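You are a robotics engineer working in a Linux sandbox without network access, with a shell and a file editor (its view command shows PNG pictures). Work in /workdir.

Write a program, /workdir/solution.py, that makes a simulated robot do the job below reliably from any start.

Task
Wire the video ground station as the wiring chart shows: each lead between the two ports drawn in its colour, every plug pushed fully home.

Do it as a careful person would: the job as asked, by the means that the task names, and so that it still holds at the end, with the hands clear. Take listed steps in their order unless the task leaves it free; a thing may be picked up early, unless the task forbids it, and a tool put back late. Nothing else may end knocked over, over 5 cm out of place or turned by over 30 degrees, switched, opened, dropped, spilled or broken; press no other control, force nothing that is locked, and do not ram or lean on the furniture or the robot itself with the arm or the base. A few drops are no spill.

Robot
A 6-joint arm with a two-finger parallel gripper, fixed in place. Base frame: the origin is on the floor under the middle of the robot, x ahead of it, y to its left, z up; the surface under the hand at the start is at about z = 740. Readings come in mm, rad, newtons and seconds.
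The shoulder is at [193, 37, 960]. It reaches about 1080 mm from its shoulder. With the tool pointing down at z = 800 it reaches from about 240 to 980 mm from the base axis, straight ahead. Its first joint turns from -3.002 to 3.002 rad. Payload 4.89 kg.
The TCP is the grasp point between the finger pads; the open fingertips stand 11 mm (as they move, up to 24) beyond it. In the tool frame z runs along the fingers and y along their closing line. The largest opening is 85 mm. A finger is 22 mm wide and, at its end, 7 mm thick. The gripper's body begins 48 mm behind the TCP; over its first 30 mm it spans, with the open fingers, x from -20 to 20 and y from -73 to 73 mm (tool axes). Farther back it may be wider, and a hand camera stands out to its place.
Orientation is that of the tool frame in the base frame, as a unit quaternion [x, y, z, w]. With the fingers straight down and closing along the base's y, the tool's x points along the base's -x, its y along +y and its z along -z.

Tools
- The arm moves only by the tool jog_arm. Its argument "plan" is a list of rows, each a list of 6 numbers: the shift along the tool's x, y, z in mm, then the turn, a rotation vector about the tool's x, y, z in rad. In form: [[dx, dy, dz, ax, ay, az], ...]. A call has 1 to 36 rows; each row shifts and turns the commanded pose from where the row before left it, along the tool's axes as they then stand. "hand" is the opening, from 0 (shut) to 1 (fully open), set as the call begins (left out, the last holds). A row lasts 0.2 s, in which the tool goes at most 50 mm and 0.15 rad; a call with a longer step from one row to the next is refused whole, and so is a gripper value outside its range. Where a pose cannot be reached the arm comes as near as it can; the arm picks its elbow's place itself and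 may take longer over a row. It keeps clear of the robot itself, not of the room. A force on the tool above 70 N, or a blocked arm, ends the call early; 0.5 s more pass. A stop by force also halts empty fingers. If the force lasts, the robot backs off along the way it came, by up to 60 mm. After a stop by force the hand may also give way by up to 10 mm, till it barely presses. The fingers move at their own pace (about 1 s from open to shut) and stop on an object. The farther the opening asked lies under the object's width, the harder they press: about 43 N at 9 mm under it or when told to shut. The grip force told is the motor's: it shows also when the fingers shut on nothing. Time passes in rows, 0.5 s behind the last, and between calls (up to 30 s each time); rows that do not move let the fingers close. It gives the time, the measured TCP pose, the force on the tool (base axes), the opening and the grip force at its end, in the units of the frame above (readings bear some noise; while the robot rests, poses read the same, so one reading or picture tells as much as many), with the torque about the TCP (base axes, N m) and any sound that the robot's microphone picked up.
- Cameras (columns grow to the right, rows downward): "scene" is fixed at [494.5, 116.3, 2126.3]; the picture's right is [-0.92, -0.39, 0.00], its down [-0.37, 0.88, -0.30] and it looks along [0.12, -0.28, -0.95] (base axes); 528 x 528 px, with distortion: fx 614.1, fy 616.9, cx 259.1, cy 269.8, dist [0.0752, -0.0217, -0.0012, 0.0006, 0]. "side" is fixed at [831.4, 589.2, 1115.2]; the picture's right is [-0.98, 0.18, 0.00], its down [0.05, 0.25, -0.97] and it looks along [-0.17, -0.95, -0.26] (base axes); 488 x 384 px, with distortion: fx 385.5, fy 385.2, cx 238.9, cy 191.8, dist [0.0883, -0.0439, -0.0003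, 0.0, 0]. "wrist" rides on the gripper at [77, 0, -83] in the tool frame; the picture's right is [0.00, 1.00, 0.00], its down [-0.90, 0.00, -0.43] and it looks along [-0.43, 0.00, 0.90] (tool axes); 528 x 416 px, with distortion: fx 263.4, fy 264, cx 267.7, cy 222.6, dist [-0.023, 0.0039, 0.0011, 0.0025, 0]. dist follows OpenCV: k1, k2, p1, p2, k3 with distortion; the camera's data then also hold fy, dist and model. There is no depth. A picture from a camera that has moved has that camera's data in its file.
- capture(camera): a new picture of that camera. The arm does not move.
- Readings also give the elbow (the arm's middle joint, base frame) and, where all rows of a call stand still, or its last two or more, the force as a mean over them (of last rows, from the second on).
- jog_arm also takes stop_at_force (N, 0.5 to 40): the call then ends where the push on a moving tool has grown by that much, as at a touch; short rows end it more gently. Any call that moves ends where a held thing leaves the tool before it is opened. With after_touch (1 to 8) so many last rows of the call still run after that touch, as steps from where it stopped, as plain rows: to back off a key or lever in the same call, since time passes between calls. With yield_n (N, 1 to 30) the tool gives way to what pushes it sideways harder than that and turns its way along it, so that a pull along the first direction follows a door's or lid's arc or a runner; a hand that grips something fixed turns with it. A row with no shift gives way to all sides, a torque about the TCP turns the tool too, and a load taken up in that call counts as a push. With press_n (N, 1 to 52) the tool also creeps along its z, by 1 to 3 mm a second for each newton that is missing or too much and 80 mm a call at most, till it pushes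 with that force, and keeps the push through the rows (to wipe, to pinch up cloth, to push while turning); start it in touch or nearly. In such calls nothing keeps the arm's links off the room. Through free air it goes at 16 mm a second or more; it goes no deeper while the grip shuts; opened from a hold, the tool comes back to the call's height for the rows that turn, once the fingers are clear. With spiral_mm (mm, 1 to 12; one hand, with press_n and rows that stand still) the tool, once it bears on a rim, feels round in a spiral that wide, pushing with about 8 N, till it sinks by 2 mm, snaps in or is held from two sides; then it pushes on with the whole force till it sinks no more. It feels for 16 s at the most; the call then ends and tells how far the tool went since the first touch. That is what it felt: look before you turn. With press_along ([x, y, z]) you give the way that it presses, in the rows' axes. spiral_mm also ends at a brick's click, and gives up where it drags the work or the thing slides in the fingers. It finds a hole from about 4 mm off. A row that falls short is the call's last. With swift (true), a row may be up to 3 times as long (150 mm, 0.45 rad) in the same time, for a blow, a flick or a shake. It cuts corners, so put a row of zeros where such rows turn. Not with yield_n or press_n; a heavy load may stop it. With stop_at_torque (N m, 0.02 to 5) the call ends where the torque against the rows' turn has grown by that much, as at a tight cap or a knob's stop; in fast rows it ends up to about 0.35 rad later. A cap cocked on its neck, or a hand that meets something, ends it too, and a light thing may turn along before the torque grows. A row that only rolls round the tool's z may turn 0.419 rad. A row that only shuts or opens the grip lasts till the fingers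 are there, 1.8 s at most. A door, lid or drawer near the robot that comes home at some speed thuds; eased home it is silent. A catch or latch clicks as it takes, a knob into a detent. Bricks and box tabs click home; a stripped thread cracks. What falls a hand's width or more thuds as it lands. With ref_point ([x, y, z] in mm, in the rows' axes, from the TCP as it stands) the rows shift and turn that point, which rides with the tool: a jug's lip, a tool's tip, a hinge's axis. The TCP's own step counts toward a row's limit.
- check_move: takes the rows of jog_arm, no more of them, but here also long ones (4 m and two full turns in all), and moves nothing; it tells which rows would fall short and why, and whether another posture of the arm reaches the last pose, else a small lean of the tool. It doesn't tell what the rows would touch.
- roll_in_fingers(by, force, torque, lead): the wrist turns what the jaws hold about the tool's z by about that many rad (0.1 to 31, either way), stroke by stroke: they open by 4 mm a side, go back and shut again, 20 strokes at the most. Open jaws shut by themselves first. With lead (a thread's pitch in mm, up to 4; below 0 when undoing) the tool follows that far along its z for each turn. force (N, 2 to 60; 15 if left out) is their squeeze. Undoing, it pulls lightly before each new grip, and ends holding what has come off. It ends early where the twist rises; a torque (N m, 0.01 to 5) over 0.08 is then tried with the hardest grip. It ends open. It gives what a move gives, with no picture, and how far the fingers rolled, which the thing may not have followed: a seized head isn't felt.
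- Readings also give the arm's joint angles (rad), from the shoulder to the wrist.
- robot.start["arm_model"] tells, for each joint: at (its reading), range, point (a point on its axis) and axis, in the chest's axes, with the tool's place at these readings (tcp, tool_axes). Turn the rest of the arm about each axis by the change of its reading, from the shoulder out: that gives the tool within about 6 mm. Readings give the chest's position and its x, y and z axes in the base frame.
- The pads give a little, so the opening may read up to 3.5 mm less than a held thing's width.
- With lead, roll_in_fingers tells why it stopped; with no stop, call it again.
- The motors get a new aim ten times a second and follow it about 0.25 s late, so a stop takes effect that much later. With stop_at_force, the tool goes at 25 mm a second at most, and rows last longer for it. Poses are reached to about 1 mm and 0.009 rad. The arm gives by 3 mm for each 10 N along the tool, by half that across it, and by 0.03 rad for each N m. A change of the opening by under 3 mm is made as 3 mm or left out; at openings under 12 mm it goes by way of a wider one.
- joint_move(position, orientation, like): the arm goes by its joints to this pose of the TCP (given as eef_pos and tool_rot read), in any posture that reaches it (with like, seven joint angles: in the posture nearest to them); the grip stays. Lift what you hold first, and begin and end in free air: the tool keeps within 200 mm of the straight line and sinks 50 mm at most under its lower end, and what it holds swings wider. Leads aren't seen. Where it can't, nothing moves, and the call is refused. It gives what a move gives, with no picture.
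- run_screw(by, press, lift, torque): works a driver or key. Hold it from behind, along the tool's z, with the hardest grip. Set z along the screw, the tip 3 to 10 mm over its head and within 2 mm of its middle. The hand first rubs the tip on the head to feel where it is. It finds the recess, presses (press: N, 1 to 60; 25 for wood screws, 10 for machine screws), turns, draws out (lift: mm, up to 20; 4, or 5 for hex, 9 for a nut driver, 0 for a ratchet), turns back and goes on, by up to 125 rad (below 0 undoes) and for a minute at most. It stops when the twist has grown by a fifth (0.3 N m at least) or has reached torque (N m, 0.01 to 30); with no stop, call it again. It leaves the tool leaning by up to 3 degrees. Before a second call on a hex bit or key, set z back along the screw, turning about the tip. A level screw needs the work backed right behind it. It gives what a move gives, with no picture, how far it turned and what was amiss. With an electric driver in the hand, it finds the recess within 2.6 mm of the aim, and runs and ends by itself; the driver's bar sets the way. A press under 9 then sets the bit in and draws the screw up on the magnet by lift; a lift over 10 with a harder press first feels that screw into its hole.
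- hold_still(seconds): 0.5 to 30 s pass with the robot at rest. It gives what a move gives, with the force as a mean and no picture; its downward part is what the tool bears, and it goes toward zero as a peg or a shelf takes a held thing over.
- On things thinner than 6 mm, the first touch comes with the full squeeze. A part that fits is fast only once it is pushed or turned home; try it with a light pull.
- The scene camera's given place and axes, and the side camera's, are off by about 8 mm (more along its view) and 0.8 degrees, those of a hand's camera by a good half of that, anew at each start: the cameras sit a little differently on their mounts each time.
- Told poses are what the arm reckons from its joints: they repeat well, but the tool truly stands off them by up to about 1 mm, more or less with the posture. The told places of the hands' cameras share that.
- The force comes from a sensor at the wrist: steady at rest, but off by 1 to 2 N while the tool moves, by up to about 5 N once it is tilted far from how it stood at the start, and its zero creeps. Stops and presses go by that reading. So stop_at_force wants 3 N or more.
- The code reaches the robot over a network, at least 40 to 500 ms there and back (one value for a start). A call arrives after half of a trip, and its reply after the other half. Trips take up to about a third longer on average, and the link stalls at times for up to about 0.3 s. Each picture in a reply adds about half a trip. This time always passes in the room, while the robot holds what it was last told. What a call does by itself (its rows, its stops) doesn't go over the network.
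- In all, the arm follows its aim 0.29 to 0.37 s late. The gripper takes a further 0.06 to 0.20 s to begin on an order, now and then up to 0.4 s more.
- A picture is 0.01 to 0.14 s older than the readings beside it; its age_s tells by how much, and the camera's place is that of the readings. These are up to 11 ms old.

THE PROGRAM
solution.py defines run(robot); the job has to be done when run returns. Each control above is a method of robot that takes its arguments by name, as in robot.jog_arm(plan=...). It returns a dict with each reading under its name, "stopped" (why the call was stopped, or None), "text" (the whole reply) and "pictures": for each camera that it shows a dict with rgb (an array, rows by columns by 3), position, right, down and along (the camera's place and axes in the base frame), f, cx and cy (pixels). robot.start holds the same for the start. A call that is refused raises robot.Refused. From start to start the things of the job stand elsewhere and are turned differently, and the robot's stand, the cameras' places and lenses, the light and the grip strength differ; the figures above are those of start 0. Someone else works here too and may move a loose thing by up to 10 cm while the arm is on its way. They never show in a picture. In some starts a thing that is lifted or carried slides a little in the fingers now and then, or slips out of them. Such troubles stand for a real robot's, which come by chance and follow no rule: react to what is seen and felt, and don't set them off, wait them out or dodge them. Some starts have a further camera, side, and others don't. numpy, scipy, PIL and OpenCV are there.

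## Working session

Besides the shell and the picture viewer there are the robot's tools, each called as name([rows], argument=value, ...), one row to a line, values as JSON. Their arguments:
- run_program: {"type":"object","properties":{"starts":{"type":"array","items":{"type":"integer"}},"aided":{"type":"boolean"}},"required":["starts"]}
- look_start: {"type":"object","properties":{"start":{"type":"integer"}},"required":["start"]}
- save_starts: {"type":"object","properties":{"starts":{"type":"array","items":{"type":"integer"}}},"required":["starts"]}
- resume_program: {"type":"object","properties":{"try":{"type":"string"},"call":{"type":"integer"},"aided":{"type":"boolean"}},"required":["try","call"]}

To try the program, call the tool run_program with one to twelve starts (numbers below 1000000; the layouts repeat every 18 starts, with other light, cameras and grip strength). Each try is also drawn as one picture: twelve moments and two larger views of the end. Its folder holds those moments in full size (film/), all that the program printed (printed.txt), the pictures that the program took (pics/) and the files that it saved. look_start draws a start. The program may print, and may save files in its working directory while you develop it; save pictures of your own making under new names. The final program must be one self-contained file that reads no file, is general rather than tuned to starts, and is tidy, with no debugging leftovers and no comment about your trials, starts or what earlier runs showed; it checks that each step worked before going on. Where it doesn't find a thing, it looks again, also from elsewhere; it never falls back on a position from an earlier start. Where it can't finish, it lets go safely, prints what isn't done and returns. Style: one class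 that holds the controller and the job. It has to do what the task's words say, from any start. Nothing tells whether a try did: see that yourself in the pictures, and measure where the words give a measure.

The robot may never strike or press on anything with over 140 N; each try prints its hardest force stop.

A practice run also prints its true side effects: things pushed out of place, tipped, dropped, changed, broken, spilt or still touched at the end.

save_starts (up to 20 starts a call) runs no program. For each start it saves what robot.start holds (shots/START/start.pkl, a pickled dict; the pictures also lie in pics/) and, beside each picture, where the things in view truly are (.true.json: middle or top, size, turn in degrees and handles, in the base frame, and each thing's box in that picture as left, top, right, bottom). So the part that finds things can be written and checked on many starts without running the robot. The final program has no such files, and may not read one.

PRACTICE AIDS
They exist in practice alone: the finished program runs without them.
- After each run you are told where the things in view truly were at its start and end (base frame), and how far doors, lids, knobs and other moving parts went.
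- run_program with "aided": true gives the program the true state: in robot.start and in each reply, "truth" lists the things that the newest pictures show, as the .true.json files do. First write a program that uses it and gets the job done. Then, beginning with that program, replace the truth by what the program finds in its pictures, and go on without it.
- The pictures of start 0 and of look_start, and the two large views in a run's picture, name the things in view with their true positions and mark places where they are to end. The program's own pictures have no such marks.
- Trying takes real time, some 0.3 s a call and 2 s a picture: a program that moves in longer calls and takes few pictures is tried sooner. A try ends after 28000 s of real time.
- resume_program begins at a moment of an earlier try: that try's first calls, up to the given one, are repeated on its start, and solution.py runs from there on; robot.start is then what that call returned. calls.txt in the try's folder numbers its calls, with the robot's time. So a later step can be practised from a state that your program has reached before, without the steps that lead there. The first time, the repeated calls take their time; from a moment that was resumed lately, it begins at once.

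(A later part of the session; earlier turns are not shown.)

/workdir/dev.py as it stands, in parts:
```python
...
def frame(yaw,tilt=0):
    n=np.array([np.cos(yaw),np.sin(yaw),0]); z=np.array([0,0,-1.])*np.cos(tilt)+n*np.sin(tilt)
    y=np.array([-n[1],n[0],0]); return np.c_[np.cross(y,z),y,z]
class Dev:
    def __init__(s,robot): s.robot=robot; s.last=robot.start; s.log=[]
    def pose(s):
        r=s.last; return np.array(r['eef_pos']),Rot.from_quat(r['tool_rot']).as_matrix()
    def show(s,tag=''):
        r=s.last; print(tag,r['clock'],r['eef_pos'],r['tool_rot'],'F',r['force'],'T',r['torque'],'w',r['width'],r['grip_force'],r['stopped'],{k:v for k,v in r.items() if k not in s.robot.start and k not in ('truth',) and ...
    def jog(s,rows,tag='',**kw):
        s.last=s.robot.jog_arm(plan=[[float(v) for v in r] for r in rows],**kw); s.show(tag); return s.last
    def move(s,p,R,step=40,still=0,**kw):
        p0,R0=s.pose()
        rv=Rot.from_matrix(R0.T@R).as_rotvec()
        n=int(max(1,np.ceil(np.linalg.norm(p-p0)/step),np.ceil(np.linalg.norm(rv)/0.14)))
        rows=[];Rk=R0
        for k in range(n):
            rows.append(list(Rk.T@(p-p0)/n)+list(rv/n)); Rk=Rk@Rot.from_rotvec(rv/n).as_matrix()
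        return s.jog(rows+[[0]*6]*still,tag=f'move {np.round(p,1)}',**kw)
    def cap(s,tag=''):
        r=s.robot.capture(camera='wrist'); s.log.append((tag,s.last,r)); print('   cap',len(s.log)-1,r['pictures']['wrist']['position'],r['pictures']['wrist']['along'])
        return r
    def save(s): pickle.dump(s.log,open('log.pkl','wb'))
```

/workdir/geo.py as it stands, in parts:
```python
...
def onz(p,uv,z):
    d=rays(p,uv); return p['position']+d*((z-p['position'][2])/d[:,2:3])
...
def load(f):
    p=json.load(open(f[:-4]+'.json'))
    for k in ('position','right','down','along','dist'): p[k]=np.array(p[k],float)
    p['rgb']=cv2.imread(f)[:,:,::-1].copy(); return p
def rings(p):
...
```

```bash
cd /workdir; cat runs/003_start0/printed.txt | cut -c1-250
```

```text
move [ 641.3 -244.6  860. ] 3.2 [640.9, -243.4, 860.2] [0.379, 0.92, -0.04, 0.09] F [-0.6, 0.1, -0.1] T [-0.02, -0.09, 0.01] w 85.3 0.1 None {}
   cap 0 [ 576.2 -178.8  926.5] [ 0.4245 -0.423  -0.8006]
still 4.8 [640.7, -243.8, 859.9] [0.378, 0.92, -0.039, 0.091] F [-0.6, -0.1, -0.2] T [0.0, -0.09, 0.0] w 85.3 0.2 None {'mean force': [-0.53, -0.24, -0.34]}
   cap 1 [ 576.2 -179.1  926.5] [ 0.425  -0.423  -0.8003]
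move [ 669.6 -272.9  860. ] 7.4 [670.0, -273.5, 860.5] [0.748, 0.664, 0.002, 0.0] F [-0.3, 0.4, 0.6] T [-0.07, -0.05, -0.01] w 85.3 0.1 None {}
   cap 2 [ 678.9 -197.7  944.3] [-0.0464 -0.4245 -0.9043]
still 9.1 [669.9, -273.6, 860.7] [0.747, 0.664, 0.002, 0.001] F [-0.1, 0.3, 0.1] T [-0.06, -0.02, -0.01] w 85.3 0.1 None {'mean force': [-0.15, 0.13, 0.18]}
   cap 3 [ 678.7 -197.6  944.4] [-0.0457 -0.425  -0.9041]
move [ 669.6 -272.9  860. ] 12.9 [669.5, -272.6, 859.3] [-0.056, 0.998, 0.0, 0.001] F [0.0, -0.1, 0.0] T [-0.01, -0.01, 0.0] w 85.3 0.0 None {}
   cap 4 [ 593.3 -281.   942.7] [ 0.4293  0.0494 -0.9018]
still 14.7 [669.5, -272.6, 859.3] [-0.054, 0.999, 0.0, 0.001] F [-0.1, -0.1, 0.2] T [0.01, -0.02, 0.0] w 85.3 0.0 None {'mean force': [0.05, -0.11, 0.11]}
   cap 5 [ 593.3 -280.9  942.7] [ 0.4293  0.0488 -0.9019]
move [ 676.6 -279.9  860. ] 17.3 [676.4, -280.0, 859.7] [0.379, 0.925, -0.001, 0.0] F [-0.8, 0.0, 0.5] T [-0.01, -0.1, -0.01] w 85.3 0.0 None {}
   cap 6 [ 622.4 -225.7  943.3] [ 0.307  -0.3017 -0.9026]
still 19.0 [676.5, -280.0, 859.8] [0.379, 0.926, -0.001, 0.0] F [-0.2, -0.1, 0.2] T [0.01, -0.02, 0.0] w 85.3 0.1 None {'mean force': [-0.16, 0.11, 0.05]}
   cap 7 [ 622.4 -225.8  943.3] [ 0.3076 -0.3015 -0.9025]
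move [ 605.9 -209.2  930. ] 20.9 [606.1, -209.2, 930.5] [0.375, 0.906, -0.077, 0.183] F [-0.6, -0.7, -0.7] T [0.06, -0.09, 0.05] w 85.3 0.1 None {}
   cap 8 [ 533.6 -136.2  977.7] [ 0.5277 -0.529  -0.6645]
still 22.7 [606.2, -209.3, 930.5] [0.375, 0.906, -0.078, 0.182] F [-0.3, -0.7, -0.8] T [0.05, -0.06, 0.03] w 85.3 0.1 None {'mean force': [-0.44, -0.5, -0.5]}
   cap 9 [ 533.7 -136.2  977.7] [ 0.5266 -0.5287 -0.6656]
move [ 620.1 -223.4  810. ] 24.6 [620.7, -222.6, 810.1] [0.38, 0.913, -0.055, 0.139] F [-1.1, -0.2, -0.5] T [0.01, -0.15, 0.04] w 85.3 0.0 None {}
   cap 10 [ 551.7 -153.5  866.8] [ 0.4837 -0.4767 -0.734 ]
still 26.4 [620.6, -222.6, 810.2] [0.379, 0.913, -0.055, 0.14] F [-0.7, -0.2, -0.7] T [0.01, -0.09, 0.04] w 85.3 0.0 None {'mean force': [-0.98, -0.31, -0.6]}
   cap 11 [ 551.6 -153.4  866.9] [ 0.4839 -0.4768 -0.7338]
move [ 655.4 -258.7  800. ] 28.1 [654.8, -258.9, 799.6] [0.383, 0.924, -0.002, -0.004] F [-0.1, 0.6, -0.3] T [-0.09, -0.02, 0.01] w 85.3 0.1 None {}
   cap 12 [ 601.5 -204.3  883.6] [ 0.2985 -0.3045 -0.9046]
still 29.9 [654.8, -259.0, 799.7] [0.384, 0.923, -0.002, -0.003] F [-0.1, 0.4, 0.2] T [-0.06, -0.03, 0.0] w 85.3 0.0 None {'mean force': [-0.08, 0.21, 0.1]}
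   cap 13 [ 601.5 -204.2  883.6] [ 0.2993 -0.305  -0.9041]
move [ 591.8 -195.1  800. ] 31.8 [592.0, -195.4, 799.7] [0.383, 0.924, 0.001, 0.002] F [-0.2, 0.0, -0.2] T [0.0, -0.03, -0.02] w 85.3 0.0 None {}
hand 33.3 [592.1, -195.6, 799.8] [0.383, 0.924, 0.001, 0.0] F [-0.3, -0.1, 0.2] T [0.02, -0.05, -0.01] w 85.3 0.1 None {'mean force': [-0.1, -0.11, -0.18]}
   cap 14 [ 538.1 -141.   883.4] [ 0.3064 -0.302  -0.9028]
hand 35.6 [592.1, -195.6, 799.8] [0.383, 0.924, 0.001, 0.0] F [-0.2, 0.1, -0.1] T [-0.01, -0.03, -0.01] w 51.1 0.1 None {'mean force': [-0.16, -0.13, -0.19]}
   cap 15 [ 538.1 -141.   883.4] [ 0.3064 -0.3021 -0.9027]
hand 37.7 [592.1, -195.6, 799.8] [0.383, 0.924, 0.001, 0.0] F [-0.2, -0.1, 0.0] T [0.01, -0.03, 0.0] w 30.2 0.0 None {'mean force': [-0.16, -0.12, -0.13]}
   cap 16 [ 538.1 -141.   883.4] [ 0.3065 -0.302  -0.9027]
hand 39.9 [592.1, -195.6, 799.8] [0.383, 0.924, 0.001, 0.0] F [0.3, 0.0, 0.0] T [0.0, 0.05, 0.0] w 13.3 0.1 None {'mean force': [-0.16, -0.13, -0.06]}
   cap 17 [ 538.1 -141.   883.4] [ 0.3064 -0.3021 -0.9027]
hand 42.0 [592.1, -195.6, 799.8] [0.383, 0.924, 0.001, 0.0] F [0.1, 0.0, 0.0] T [0.0, 0.0, 0.0] w 0.0 32.8 None {'mean force': [-0.21, -0.13, -0.06]}
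   cap 18 [ 538.1 -141.   883.4] [ 0.3064 -0.302  -0.9028]
step 0 0.3 43.3 [592.1, -195.6, 799.8] [0.383, 0.924, 0.001, 0.0] F [-0.3, -0.3, -0.3] T [0.04, -0.05, -0.01] w 0.0 31.7 None {}
step 0 0.3 44.4 [591.7, -194.7, 799.7] [0.383, 0.924, 0.001, 0.0] F [-0.1, 0.2, -0.1] T [-0.02, -0.03, -0.01] w 0.0 31.7 None {}
step 0 0.3 45.5 [591.8, -195.0, 799.6] [0.383, 0.924, 0.001, 0.0] F [0.2, 0.0, -0.4] T [0.0, 0.02, -0.01] w 0.0 31.8 None {}
step 0 0.3 46.5 [591.8, -194.9, 799.6] [0.383, 0.924, 0.001, 0.0] F [0.4, 0.1, -0.1] T [-0.02, 0.05, -0.01] w 0.0 32.6 None {}
step 0 -0.3 47.6 [591.8, -195.0, 799.6] [0.383, 0.924, 0.001, 0.0] F [0.1, 0.1, -0.2] T [-0.01, 0.0, -0.01] w 0.0 31.8 None {}
step 0 -0.3 48.6 [591.8, -194.9, 799.6] [0.383, 0.924, 0.001, 0.0] F [0.1, 0.1, 0.1] T [-0.01, 0.0, -0.01] w 0.0 32.1 None {}
step 0 -0.3 49.7 [591.8, -194.9, 799.6] [0.383, 0.924, 0.001, 0.0] F [-0.2, 0.0, -0.3] T [0.01, -0.04, -0.01] w 0.0 32.6 None {}
step 0 -0.3 50.8 [591.8, -194.9, 799.6] [0.383, 0.924, 0.001, 0.0] F [0.5, 0.2, -0.3] T [-0.02, 0.05, -0.01] w 0.0 31.7 None {}
step 0 1 51.8 [591.8, -194.8, 799.6] [0.383, 0.924, 0.001, 0.0] F [-0.5, 0.0, 0.1] T [0.01, -0.07, -0.01] w 0.0 32.2 None {}
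step 0 1 52.9 [590.4, -194.1, 799.7] [0.383, 0.924, 0.001, 0.0] F [0.0, 0.4, 0.2] T [-0.05, -0.01, 0.0] w 0.0 32.3 None {}
step 0 -1 53.9 [591.8, -194.7, 799.7] [0.383, 0.924, 0.001, 0.0] F [-0.2, 0.6, 0.1] T [-0.09, -0.03, -0.01] w 0.0 32.1 None {}
step 0 -1 55.0 [592.2, -195.5, 799.7] [0.383, 0.924, 0.001, 0.0] F [0.0, 0.3, -0.1] T [-0.04, 0.01, -0.01] w 0.0 32.0 None {}
step 1 0.3 56.1 [592.2, -195.5, 799.6] [0.383, 0.924, 0.001, 0.0] F [-0.4, 0.2, -0.1] T [-0.04, -0.05, -0.01] w 0.0 31.7 None {}
step 1 0.3 57.1 [592.2, -195.4, 799.6] [0.383, 0.924, 0.001, 0.0] F [-0.2, 0.2, -0.2] T [-0.04, -0.04, -0.01] w 0.0 31.9 None {}
step 1 0.3 58.2 [592.8, -194.2, 799.7] [0.383, 0.924, 0.001, 0.0] F [-0.5, 0.2, 0.1] T [-0.04, -0.08, 0.0] w 0.0 31.8 None {}
step 1 0.3 59.3 [592.8, -194.2, 799.7] [0.383, 0.924, 0.001, 0.0] F [-0.6, 0.4, 0.2] T [-0.07, -0.1, -0.01] w 0.0 31.8 None {}
step 1 -0.3 60.4 [592.8, -194.2, 799.7] [0.383, 0.924, 0.001, 0.0] F [-0.4, 0.2, 0.3] T [-0.02, -0.06, 0.0] w 0.0 31.8 None {}
step 1 -0.3 61.5 [592.8, -194.2, 799.7] [0.383, 0.924, 0.001, 0.0] F [-0.5, 0.4, 0.0] T [-0.06, -0.09, -0.01] w 0.0 32.2 None {}
step 1 -0.3 62.5 [592.3, -195.4, 799.8] [0.383, 0.924, 0.002, 0.001] F [-0.1, 0.2, 0.0] T [-0.03, -0.02, -0.01] w 0.0 32.4 None {}
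step 1 -0.3 63.6 [592.4, -195.2, 799.9] [0.383, 0.924, 0.001, 0.0] F [-0.1, 0.1, -0.1] T [-0.02, -0.01, 0.0] w 0.0 31.9 None {}
step 1 1 64.6 [592.4, -195.2, 799.9] [0.383, 0.924, 0.001, 0.0] F [-0.2, 0.6, 0.3] T [-0.08, -0.04, -0.01] w 0.0 31.2 None {}
step 1 1 65.7 [593.1, -193.8, 799.7] [0.383, 0.924, 0.001, 0.0] F [-0.2, 0.1, 0.3] T [-0.02, -0.05, 0.0] w 0.0 32.1 None {}
step 1 -1 66.8 [593.1, -193.8, 799.8] [0.383, 0.924, 0.001, 0.0] F [-0.4, -0.2, 0.2] T [0.01, -0.06, 0.01] w 0.0 32.3 None {}
step 1 -1 67.8 [592.4, -194.9, 799.7] [0.383, 0.924, 0.001, 0.0] F [-0.6, -0.2, 0.0] T [0.03, -0.09, 0.0] w 0.0 32.0 None {}
step 2 0.3 68.9 [592.4, -194.9, 799.7] [0.383, 0.924, 0.001, 0.0] F [0.1, 0.1, 0.0] T [-0.02, 0.0, -0.01] w 0.0 31.6 None {}
step 2 0.3 70.0 [592.7, -195.1, 798.9] [0.383, 0.924, 0.001, 0.0] F [-0.3, 0.0, 0.4] T [-0.01, -0.05, 0.0] w 0.0 31.9 None {}
step 2 0.3 71.0 [592.7, -195.1, 798.9] [0.383, 0.924, 0.001, 0.0] F [-0.1, 0.2, 0.6] T [-0.04, -0.02, 0.0] w 0.0 32.3 None {}
step 2 0.3 72.1 [592.7, -195.1, 798.9] [0.383, 0.924, 0.001, 0.0] F [0.2, 0.0, 0.2] T [0.0, 0.01, 0.0] w 0.0 31.8 None {}
step 2 -0.3 73.2 [592.7, -195.1, 798.9] [0.383, 0.924, 0.001, 0.0] F [0.2, -0.1, 0.3] T [0.0, 0.02, -0.01] w 0.0 32.1 None {}
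step 2 -0.3 74.2 [592.7, -195.1, 798.9] [0.383, 0.924, 0.001, 0.0] F [-0.2, 0.3, -0.1] T [-0.04, -0.04, -0.01] w 0.0 31.4 None {}
step 2 -0.3 75.3 [592.7, -195.1, 798.9] [0.383, 0.924, 0.001, 0.0] F [0.1, -0.1, 0.3] T [0.01, 0.0, -0.01] w 0.0 32.1 None {}
step 2 -0.3 76.3 [592.5, -195.0, 799.9] [0.383, 0.924, 0.001, 0.0] F [-0.3, -0.1, 0.2] T [0.01, -0.04, 0.0] w 0.0 31.7 None {}
step 2 1 77.4 [592.6, -195.0, 798.9] [0.383, 0.924, 0.001, 0.0] F [-0.3, 0.1, -0.4] T [-0.02, -0.05, -0.01] w 0.0 32.1 None {}
step 2 1 78.4 [592.5, -195.0, 797.7] [0.383, 0.924, 0.001, 0.0] F [-0.1, 0.2, -0.1] T [-0.03, -0.03, 0.01] w 0.0 31.8 None {}
step 2 -1 79.5 [592.3, -195.0, 798.8] [0.383, 0.924, 0.001, 0.0] F [-0.1, 0.2, -0.1] T [-0.03, -0.01, 0.01] w 0.0 31.9 None {}
step 2 -1 80.5 [592.4, -195.1, 799.8] [0.383, 0.924, 0.001, 0.0] F [0.4, 0.4, -0.3] T [-0.06, 0.05, 0.0] w 0.0 32.3 None {}
zero 81.6 [592.4, -195.1, 799.8] [0.383, 0.924, 0.001, 0.0] F [-0.1, 0.6, -0.1] T [-0.09, -0.02, 0.0] w 0.0 31.8 None {'mean force': [-0.06, 0.21, -0.14]}
zero 82.7 [592.4, -195.1, 799.9] [0.383, 0.924, 0.001, 0.0] F [0.0, 0.3, 0.1] T [-0.06, -0.01, 0.0] w 0.0 31.7 None {'mean force': [-0.06, 0.24, -0.13]}
zero 83.7 [592.5, -195.1, 799.8] [0.383, 0.924, 0.001, 0.0] F [0.0, 0.4, -0.3] T [-0.07, -0.01, 0.0] w 0.0 32.5 None {'mean force': [-0.02, 0.26, -0.15]}
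zero 84.8 [592.4, -195.1, 799.8] [0.383, 0.924, 0.001, 0.0] F [0.1, 0.1, 0.1] T [-0.03, 0.0, 0.0] w 0.0 32.1 None {'mean force': [0.0, 0.26, -0.16]}
down 87.8 [591.9, -195.1, 763.5] [0.384, 0.924, 0.001, -0.001] F [0.0, 0.2, 0.9] T [-0.07, -0.04, 0.0] w 0.0 31.6 stopped in row 11: the force on the tool changed by as much as was asked; the commanded pose now lies on the row's line, as far along as
zero 89.2 [591.9, -195.1, 763.5] [0.384, 0.924, 0.001, 0.0] F [-0.7, 0.2, 0.7] T [-0.02, -0.1, -0.01] w 0.0 32.7 None {'mean force': [-0.18, 0.15, 0.63]}
up 90.6 [591.9, -195.1, 767.7] [0.384, 0.924, 0.001, 0.0] F [-0.1, 0.1, -0.1] T [-0.01, -0.02, -0.01] w 0.0 32.1 None {'mean force': [-0.41, 0.22, -0.05]}
down 94.0 [591.7, -195.0, 763.6] [0.384, 0.924, 0.001, 0.0] F [-0.3, 0.1, 0.4] T [-0.04, -0.05, 0.01] w 0.0 31.8 stopped in row 13: the force on the tool changed by as much as was asked; the commanded pose now lies on the row's line, as far along as 
zero 95.5 [591.7, -195.0, 763.6] [0.384, 0.924, 0.001, 0.0] F [-0.2, 0.1, 0.4] T [-0.02, -0.04, 0.01] w 0.0 31.3 None {'mean force': [-0.26, 0.2, 0.24]}
up 96.9 [591.8, -194.9, 767.8] [0.384, 0.924, 0.001, 0.0] F [-0.1, 0.6, 0.6] T [-0.11, -0.04, -0.01] w 0.0 31.7 None {'mean force': [-0.05, 0.33, 0.1]}
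down 100.2 [592.0, -195.4, 763.4] [0.384, 0.924, 0.001, 0.0] F [0.0, 0.3, 0.5] T [-0.07, -0.03, 0.0] w 0.0 32.3 stopped in row 13: the force on the tool changed by as much as was asked; the commanded pose now lies on the row's line, as far along as t
zero 101.7 [592.0, -195.3, 763.4] [0.384, 0.924, 0.001, 0.0] F [-0.1, 0.1, 0.4] T [-0.03, -0.03, 0.01] w 0.0 32.0 None {'mean force': [-0.1, 0.1, 0.22]}
up 103.1 [591.9, -195.5, 767.6] [0.384, 0.924, 0.001, 0.0] F [-0.2, 0.3, -0.1] T [-0.05, -0.05, 0.0] w 0.0 32.1 None {'mean force': [-0.18, 0.41, -0.11]}
```

```bash
cd /workdir; cat > t3.py <<'E'
from geo import *
from scipy.optimize import least_squares
from scipy.spatial.transform import Rotation as Rot
log=pickle.load(open('runs/003_start0/log.pkl','rb'))
print(log[0][2].keys(), log[0][2].get('truth')[:2])
ps=[l[2]['pictures']['wrist'] for l in log]
ims=[cv2.resize(np.clip(p['rgb'][240:416,100:440,::-1]*1.8,0,255).astype(np.uint8),None,fx=2.8,fy=2.8,interpolation=cv2.INTER_CUBIC) for p in ps[13:19]]
cv2.imwrite('v/a.png',np.vstack([np.hstack(ims[k:k+2]) for k in (0,2,4)]))
for sel in (range(1,14,2),range(0,14,2)):
  obs=[]
  for i in sel:
    p=ps[i]
    for c,hc,ax,r in rings(p):
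        P=onz(p,c,776)[0]
        if r<0.24: obs.append((i,(c+hc)/2,P))
  pts=[];O=[]
  for i,c,P in obs:
    d=[np.linalg.norm(P-q) for q in pts]
    if d and min(d)<22: k=int(np.argmin(d))
    else: pts.append(P);k=len(pts)-1
    O.append((i,k,c))
  def proj(p,P,x):
    R=np.c_[p['right'],p['down'],p['along']]
    q=Rot.from_rotvec(x[3:6]).as_matrix().T@(R.T@(P-p['position'])-x[:3])
    K=np.array([[p['f'],0,p['cx']],[0,p['fy'],p['cy']],[0,0,1.]])
    return cv2.projectPoints(q[None],np.zeros(3),np.zeros(3),K,p['dist'])[0].ravel()
  def res(x):
    P=x[6:].reshape(-1,3)
    return np.r_[np.concatenate([proj(ps[i],P[k],x)-c for i,k,c in O])/0.3,x[:3]/4,x[3:6]/0.008]
  r=least_squares(res,np.r_[np.zeros(6),np.ravel(pts)],loss='soft_l1')
  C=np.linalg.inv(r.jac.T@r.jac+1e-6*np.eye(len(r.x)))
  print(r.x[:6].round(4),np.sqrt(np.diag(C))[:6].round(4))
  P=r.x[6:].reshape(-1,3);S=np.sqrt(np.diag(C))[6:].reshape(-1,3)
  for k in np.argsort(-P[:,0]): print(P[k].round(1),S[k].round(1),sum(o[1]==k for o in O))
  E=r.fun[:-6].reshape(-1,2)*.3
  for i in sel:
    e=E[[o[0]==i for o in O]]; print(i,len(e),e.mean(0).round(2),e.std(0).round(2))
E
python3 t3.py
```

```text
dict_keys(['stopped', 'text', 'taken', 'truth', 'pictures']) [{'name': 'red lead', 'centre': [706.0, -25.0, 743.0], 'corners': [[649.0, -17.0, 745.0], [717.0, -108.0, 746.0], [781.0, -62.0, 746.0], [712.0, 29.0, 742.0]], 'top_z': 746.0}, {'name': 'red plug', 'centre': [794.0, -79.0, 746.0], 'size': [13.0, 11.0, 48.0], 'yaw': -144.0, 'tilt': 90, 'foot_top_z': [740.0, 751.0]}]
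[-7.687e-01 -2.684e+00  2.728e+00  2.000e-03 -1.100e-03 -6.900e-03] [0.3662 0.2961 0.6746 0.0017 0.0016 0.0024]
[ 923.9 -109.6  772.1] [886.7  62.1 458.1] 1
[ 858.7 -167.9  775.6] [1.2 0.6 0.9] 3
[ 829.5 -198.3  774.9] [0.7 0.5 0.8] 4
[ 797.9 -228.6  775.9] [0.7 0.4 1.1] 3
[ 742.5 -284.4  775.1] [0.3 0.3 0.7] 7
[ 709.9 -316.7  775.2] [0.3 0.3 0.7] 8
[ 701.8 -325.8  752.3] [0.6 0.5 1.4] 2
[ 657.8 -369.1  774.8] [0.3 0.3 0.7] 5
[ 627.4 -399.5  774.7] [0.4 0.5 1. ] 4
[ 597.2 -430.3  774.2] [0.5 0.6 0.8] 4
[ 532.4 -501.2  770.7] [  2.3 873.3 487.1] 1
1 6 [-0.06  0.08] [0.14 0.03]
3 6 [2.59 0.96] [5.64 2.23]
5 5 [0.03 0.09] [0.07 0.07]
7 7 [-0.2  -0.16] [0.14 0.1 ]
9 10 [ 0.02 -0.02] [0.07 0.07]
11 6 [0.03 0.04] [0.06 0.05]
13 2 [ 0.04 -0.12] [0.03 0.04]
[-8.7960e-01 -2.6596e+00  2.4555e+00  1.5000e-03 -1.2000e-03 -7.3000e-03] [0.3641 0.2902 0.6766 0.0017 0.0016 0.0023]
[ 889.  -112.   790.4] [887.   62.  457.6] 1
[ 858.4 -167.9  776. ] [1.2 0.6 0.9] 3
[ 829.4 -198.3  775.2] [0.7 0.5 0.8] 4
[ 797.8 -228.6  776.1] [0.7 0.4 1. ] 3
[ 742.5 -284.5  775.4] [0.3 0.3 0.7] 7
[ 710.  -317.   775.3] [0.2 0.2 0.7] 7
[ 701.7 -325.8  752.7] [0.6 0.5 1.3] 2
[ 657.8 -369.2  775.1] [0.3 0.3 0.7] 5
[ 627.4 -399.5  775.1] [0.4 0.5 1. ] 4
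[ 597.1 -430.4  774.5] [0.5 0.6 0.8] 4
[ 532.4 -451.7  798.7] [  1.9 873.6 486.6] 1
0 6 [-0.1   0.19] [0.12 0.06]
2 5 [0.09 0.01] [0.03 0.07]
4 5 [0.   0.05] [0.05 0.05]
6 7 [-0.13 -0.12] [0.12 0.06]
8 10 [ 0.04 -0.04] [0.07 0.07]
10 6 [0.02 0.02] [0.05 0.04]
12 2 [ 0.13 -0.14] [0.04 0.03]
```

View /workdir/v/a.png

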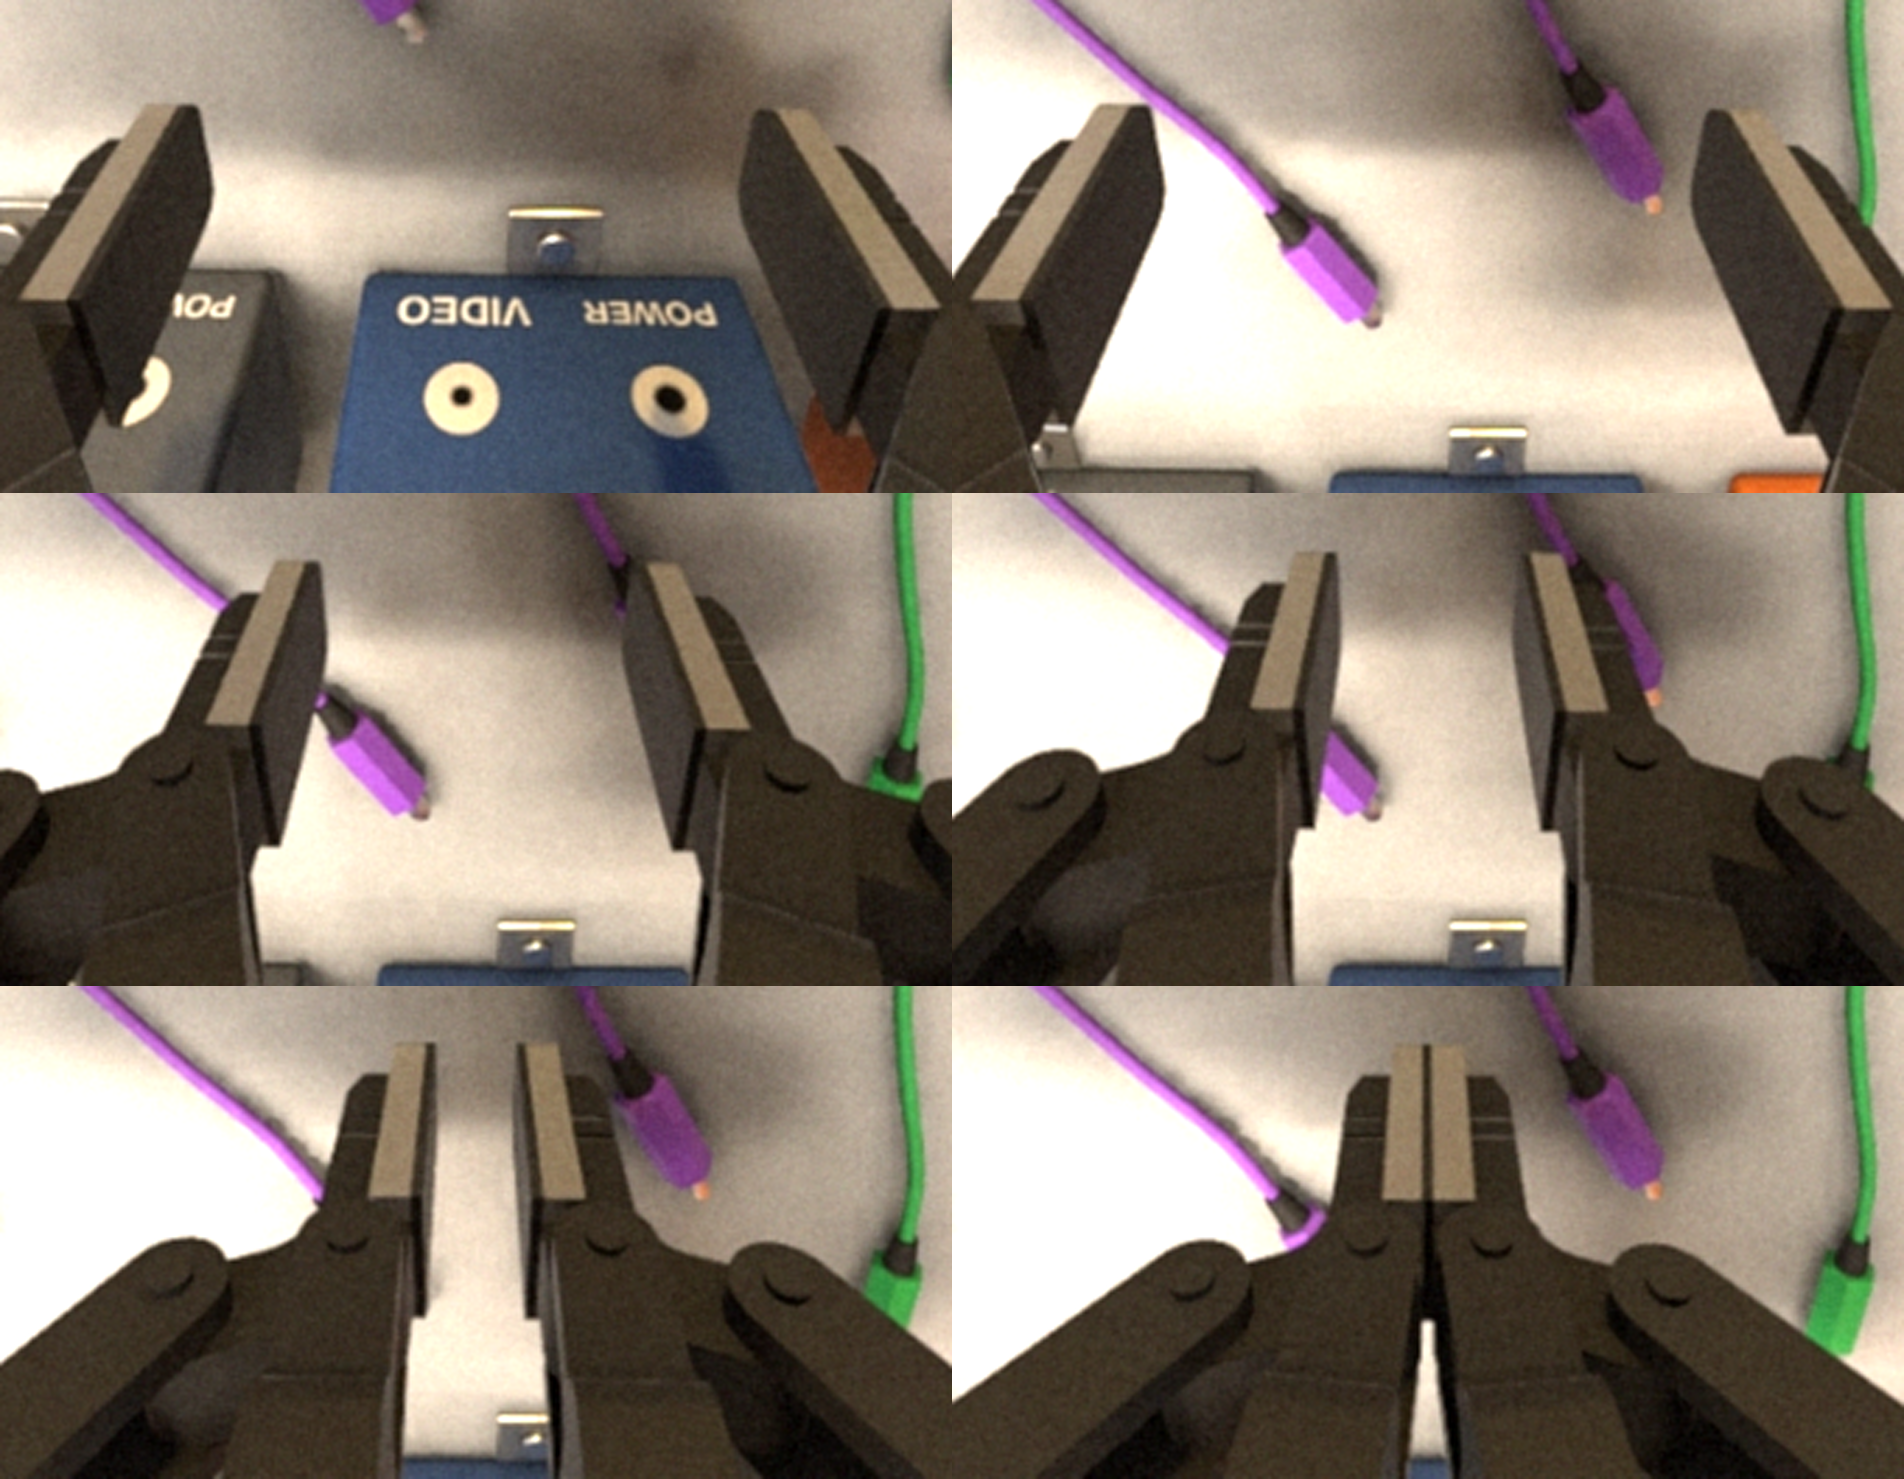

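```bash
cd /workdir; python3 - <<'E'
s=open('dev.py').read()
s=s.replace("s.log=[]\n","s.log=[]; s.cmd=s.pose()\n",1)
s=s.replace("s.show(tag); return s.last","""s.show(tag)
        p,R=s.cmd
        for r in rows: p=p+R@np.array(r[:3],float); R=R@Rot.from_rotvec(r[3:]).as_matrix()
        s.cmd=(p,R)
        if s.last['stopped'] or 'press_n' in kw: s.cmd=s.pose()
        return s.last""")
s=s.replace("p0,R0=s.pose()","p0,R0=s.cmd")
s=s.replace("if k not in s.robot.start and","if k not in s.robot.start and not k.startswith('stopped') and")
s=s.replace("r['grip_force'],r['stopped']","r['grip_force'],(r['stopped'] or '')[:150]")
s=s.replace("print('   cap',len(s.log)-1,r['pictures']['wrist']['position'],r['pictures']['wrist']['along'])","print('   cap',len(s.log)-1,[(t['centre'],t['yaw'],t['tilt']) for t in r.get('truth',[]) if t['name']==tag+' plug'])")
open('dev.py','w').write(s)
E
cat > exp.py <<'E'
def run(robot):
    d=Dev(robot)
    yaw=np.arctan2(-1,1)+0.002; n=np.array([np.cos(yaw),np.sin(yaw),0]); Z=np.array([0,0,1.])
    for col,c,py,P,pin in [('yellow',(538,-329),-44,(709.9,-316.8,775.6),14),('purple',(647,-189),-14,(797.9,-228.6,775.8),10)]:
        py=np.radians(py); a=np.array([np.cos(py),np.sin(py),0]); P=np.array(P)
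        g=np.array([*c,764.3])+a*((38+pin)/2-pin-18)
        d.move(g+Z*90,frame(py),hand=0.35); d.cap(col)
        d.move(g+Z*10,frame(py)); d.move(g,frame(py),step=3); d.cap(col)
        d.jog([[0]*6]*3,'shut',hand=0); d.cap(col)
        d.move(g+Z*40,frame(py),step=20); d.cap(col)
        q=P-n*(18+pin)+Z*18.7
        d.move(q-n*25,frame(yaw),step=25); d.cap(col)
        d.move(q-n*3,frame(yaw),step=10); d.cap(col)
        for k in range(16):
            r=d.jog([[-1.5,0,0,0,0,0]]+[[0]*6]*2,f'in {(d.pose()[0]-q)@n:.1f}')
            print('      depth',round((d.pose()[0]-q)@n,1),'push',round(-np.array(r['mean force'])@n,1))
            if k%3==2: d.cap(col)
            if -np.array(r['mean force'])@n>32: break
        d.cap(col)
        d.jog([[2,0,0,0,0,0]]+[[0]*6]*2,'back')
        d.jog([[0]*6]*3,'open',hand=0.35); d.cap(col)
        d.move(d.cmd[0]+Z*60,frame(yaw)); d.cap(col)
        d.move(q+Z*50+n*45,frame(yaw),hand=1); d.cap(col)
    d.save()
E
cat dev.py exp.py > solution.py
```

```text
(no output)
```

run_program(starts=[0], aided=true)

```text
start 0: the program ran to its end; ended at 94 s after 84 calls; force stops 0; side effects: none; picture: runs/004_start0/film.png
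truly, at the start (base frame, mm): red lead middle [706.0, -25.0, 743.0]; red plug middle [794.0, -79.0, 746.0], turned -144.0 degrees; red plug middle [729.0, -126.0, 746.0], turned -145.0 degrees; green lead middle [692.0, -89.0, 742.0]; green plug middle [789.0, -124.0, 746.0], turned -132.0 degrees; green plug middle [735.0, -183.0, 746.0], turned -132.0 degrees; purple lead middle [545.0, -205.0, 742.0]; purple plug middle [647.0, -189.0, 746.0], turned -104.0 degrees; purple plug middle [628.0, -267.0, 746.0], turned -104.0 degrees; yellow lead middle [440.0, -290.0, 742.0]; yellow plug middle [538.0, -329.0, 746.0], turned -134.0 degrees; yellow plug middle [483.0, -387.0, 746.0], turned -134.0 degrees; white lead middle [324.0, -353.0, 742.0]; white plug middle [413.0, -409.0, 746.0], turned -145.0 degrees; white plug middle [348.0, -455.0, 746.0], turned -145.0 degrees
truly, at the end (base frame, mm): red lead middle [706.0, -25.0, 743.0]; red plug middle [794.0, -79.0, 746.0], turned -144.0 degrees; red plug middle [729.0, -126.0, 746.0], turned -145.0 degrees; green lead middle [692.0, -89.0, 742.0]; green plug middle [789.0, -124.0, 746.0], turned -132.0 degrees; green plug middle [735.0, -183.0, 746.0], turned -132.0 degrees; purple lead middle [674.0, -160.0, 752.0]; purple plug middle [788.0, -220.0, 776.0], turned -135.0 degrees; purple plug middle [635.0, -267.0, 746.0], turned -169.0 degrees; yellow lead middle [574.0, -265.0, 751.0]; yellow plug middle [701.0, -310.0, 776.0], turned -135.0 degrees; yellow plug middle [491.0, -384.0, 746.0], turned 162.0 degrees; white lead middle [324.0, -353.0, 742.0]; white plug middle [413.0, -409.0, 746.0], turned -145.0 degrees; white plug middle [348.0, -455.0, 746.0], turned -145.0 degrees; orange filament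 spool middle [933.0, -233.0, 453.0], turned 45.0 degrees
sh 12.9
   cap 23 [([785.0, -217.0, 776.0], -135.0, 89), ([635.0, -267.0, 746.0], -167.0, 90)]
in 5.7 75.8 [784.5, -215.4, 795.1] [0.379, 0.925, 0.0, -0.004] F [-6.7, 5.3, 0.6] T [0.01, 0.08, -0.03] w 13.0 42.7  {'mean force': [-9.52, 6.95, 1.58], 'heard': 'snap'}
      depth 9.2 push 11.6
in 9.2 77.2 [785.3, -216.3, 794.7] [0.38, 0.925, 0.001, -0.004] F [-9.7, 6.4, 1.4] T [0.01, 0.12, -0.06] w 13.0 43.0  {'mean force': [-9.48, 6.03, 1.32]}
      depth 10.4 push 11.0
in 10.4 78.7 [785.4, -216.3, 794.8] [0.38, 0.925, 0.001, -0.006] F [-12.7, 8.4, 2.1] T [0.02, 0.09, -0.07] w 13.0 42.6  {'mean force': [-12.16, 8.21, 2.1]}
      depth 10.5 push 14.4
   cap 24 [([788.0, -220.0, 776.0], -135.0, 89), ([635.0, -267.0, 746.0], -168.0, 90)]
in 10.5 80.4 [785.4, -216.4, 794.8] [0.38, 0.925, 0.002, -0.007] F [-13.6, 10.6, 2.8] T [0.03, 0.18, -0.08] w 13.0 43.0  {'mean force': [-13.77, 10.56, 2.73]}
      depth 10.5 push 17.2
in 10.5 81.9 [785.5, -216.4, 794.9] [0.38, 0.925, 0.002, -0.009] F [-18.8, 14.4, 4.5] T [0.04, 0.2, -0.1] w 13.0 42.5  {'mean force': [-18.59, 13.8, 4.31]}
      depth 10.6 push 22.9
in 10.6 83.4 [785.6, -216.4, 794.9] [0.38, 0.925, 0.002, -0.011] F [-22.7, 16.1, 5.6] T [0.04, 0.27, -0.12] w 13.0 42.8  {'mean force': [-22.79, 15.89, 5.57]}
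      depth 10.7 push 27.4
   cap 25 [([788.0, -220.0, 776.0], -135.0, 89), ([635.0, -267.0, 746.0], -169.0, 90)]
in 10.7 85.1 [785.8, -216.5, 794.7] [0.38, 0.925, 0.002, -0.012] F [-24.4, 18.0, 6.2] T [0.11, 0.3, -0.12] w 13.0 43.1  {'mean force': [-24.35, 17.89, 5.75]}
      depth 10.9 push 29.9
   cap 26 [([788.0, -220.0, 776.0], -135.0, 89), ([635.0, -267.0, 746.0], -169.0, 90)]
back 86.9 [785.7, -216.6, 794.5] [0.38, 0.925, 0.002, -0.01] F [-18.6, 14.2, 4.8] T [0.08, 0.25, -0.11] w 13.0 42.6  {'mean force': [-19.25, 14.51, 4.68]}
open 89.6 [785.7, -216.5, 794.5] [0.381, 0.924, 0.002, -0.01] F [-0.1, 0.7, 0.2] T [-0.1, -0.03, 0.0] w 30.2 0.0  {'mean force': [-0.36, 0.6, 0.16]}
   cap 27 [([788.0, -220.0, 776.0], -135.0, 90), ([635.0, -267.0, 746.0], -169.0, 90)]
move [ 791.5 -222.2  854.5] 91.1 [790.9, -222.1, 854.7] [0.38, 0.925, -0.001, 0.0] F [-0.1, 0.1, 0.1] T [-0.01, 0.0, -0.01] w 30.2 0.1  {}
   cap 28 [([788.0, -220.0, 776.0], -135.0, 90), ([635.0, -267.0, 746.0], -169.0, 90)]
move [ 809.9 -240.6  844.5] 93.2 [809.9, -240.3, 844.8] [0.381, 0.925, 0.002, 0.001] F [-0.5, 0.6, 0.4] T [-0.1, -0.07, 0.0] w 85.3 0.0  {}
   cap 29 [([788.0, -220.0, 776.0], -135.0, 90), ([635.0, -267.0, 746.0], -169.0, 90)]
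```

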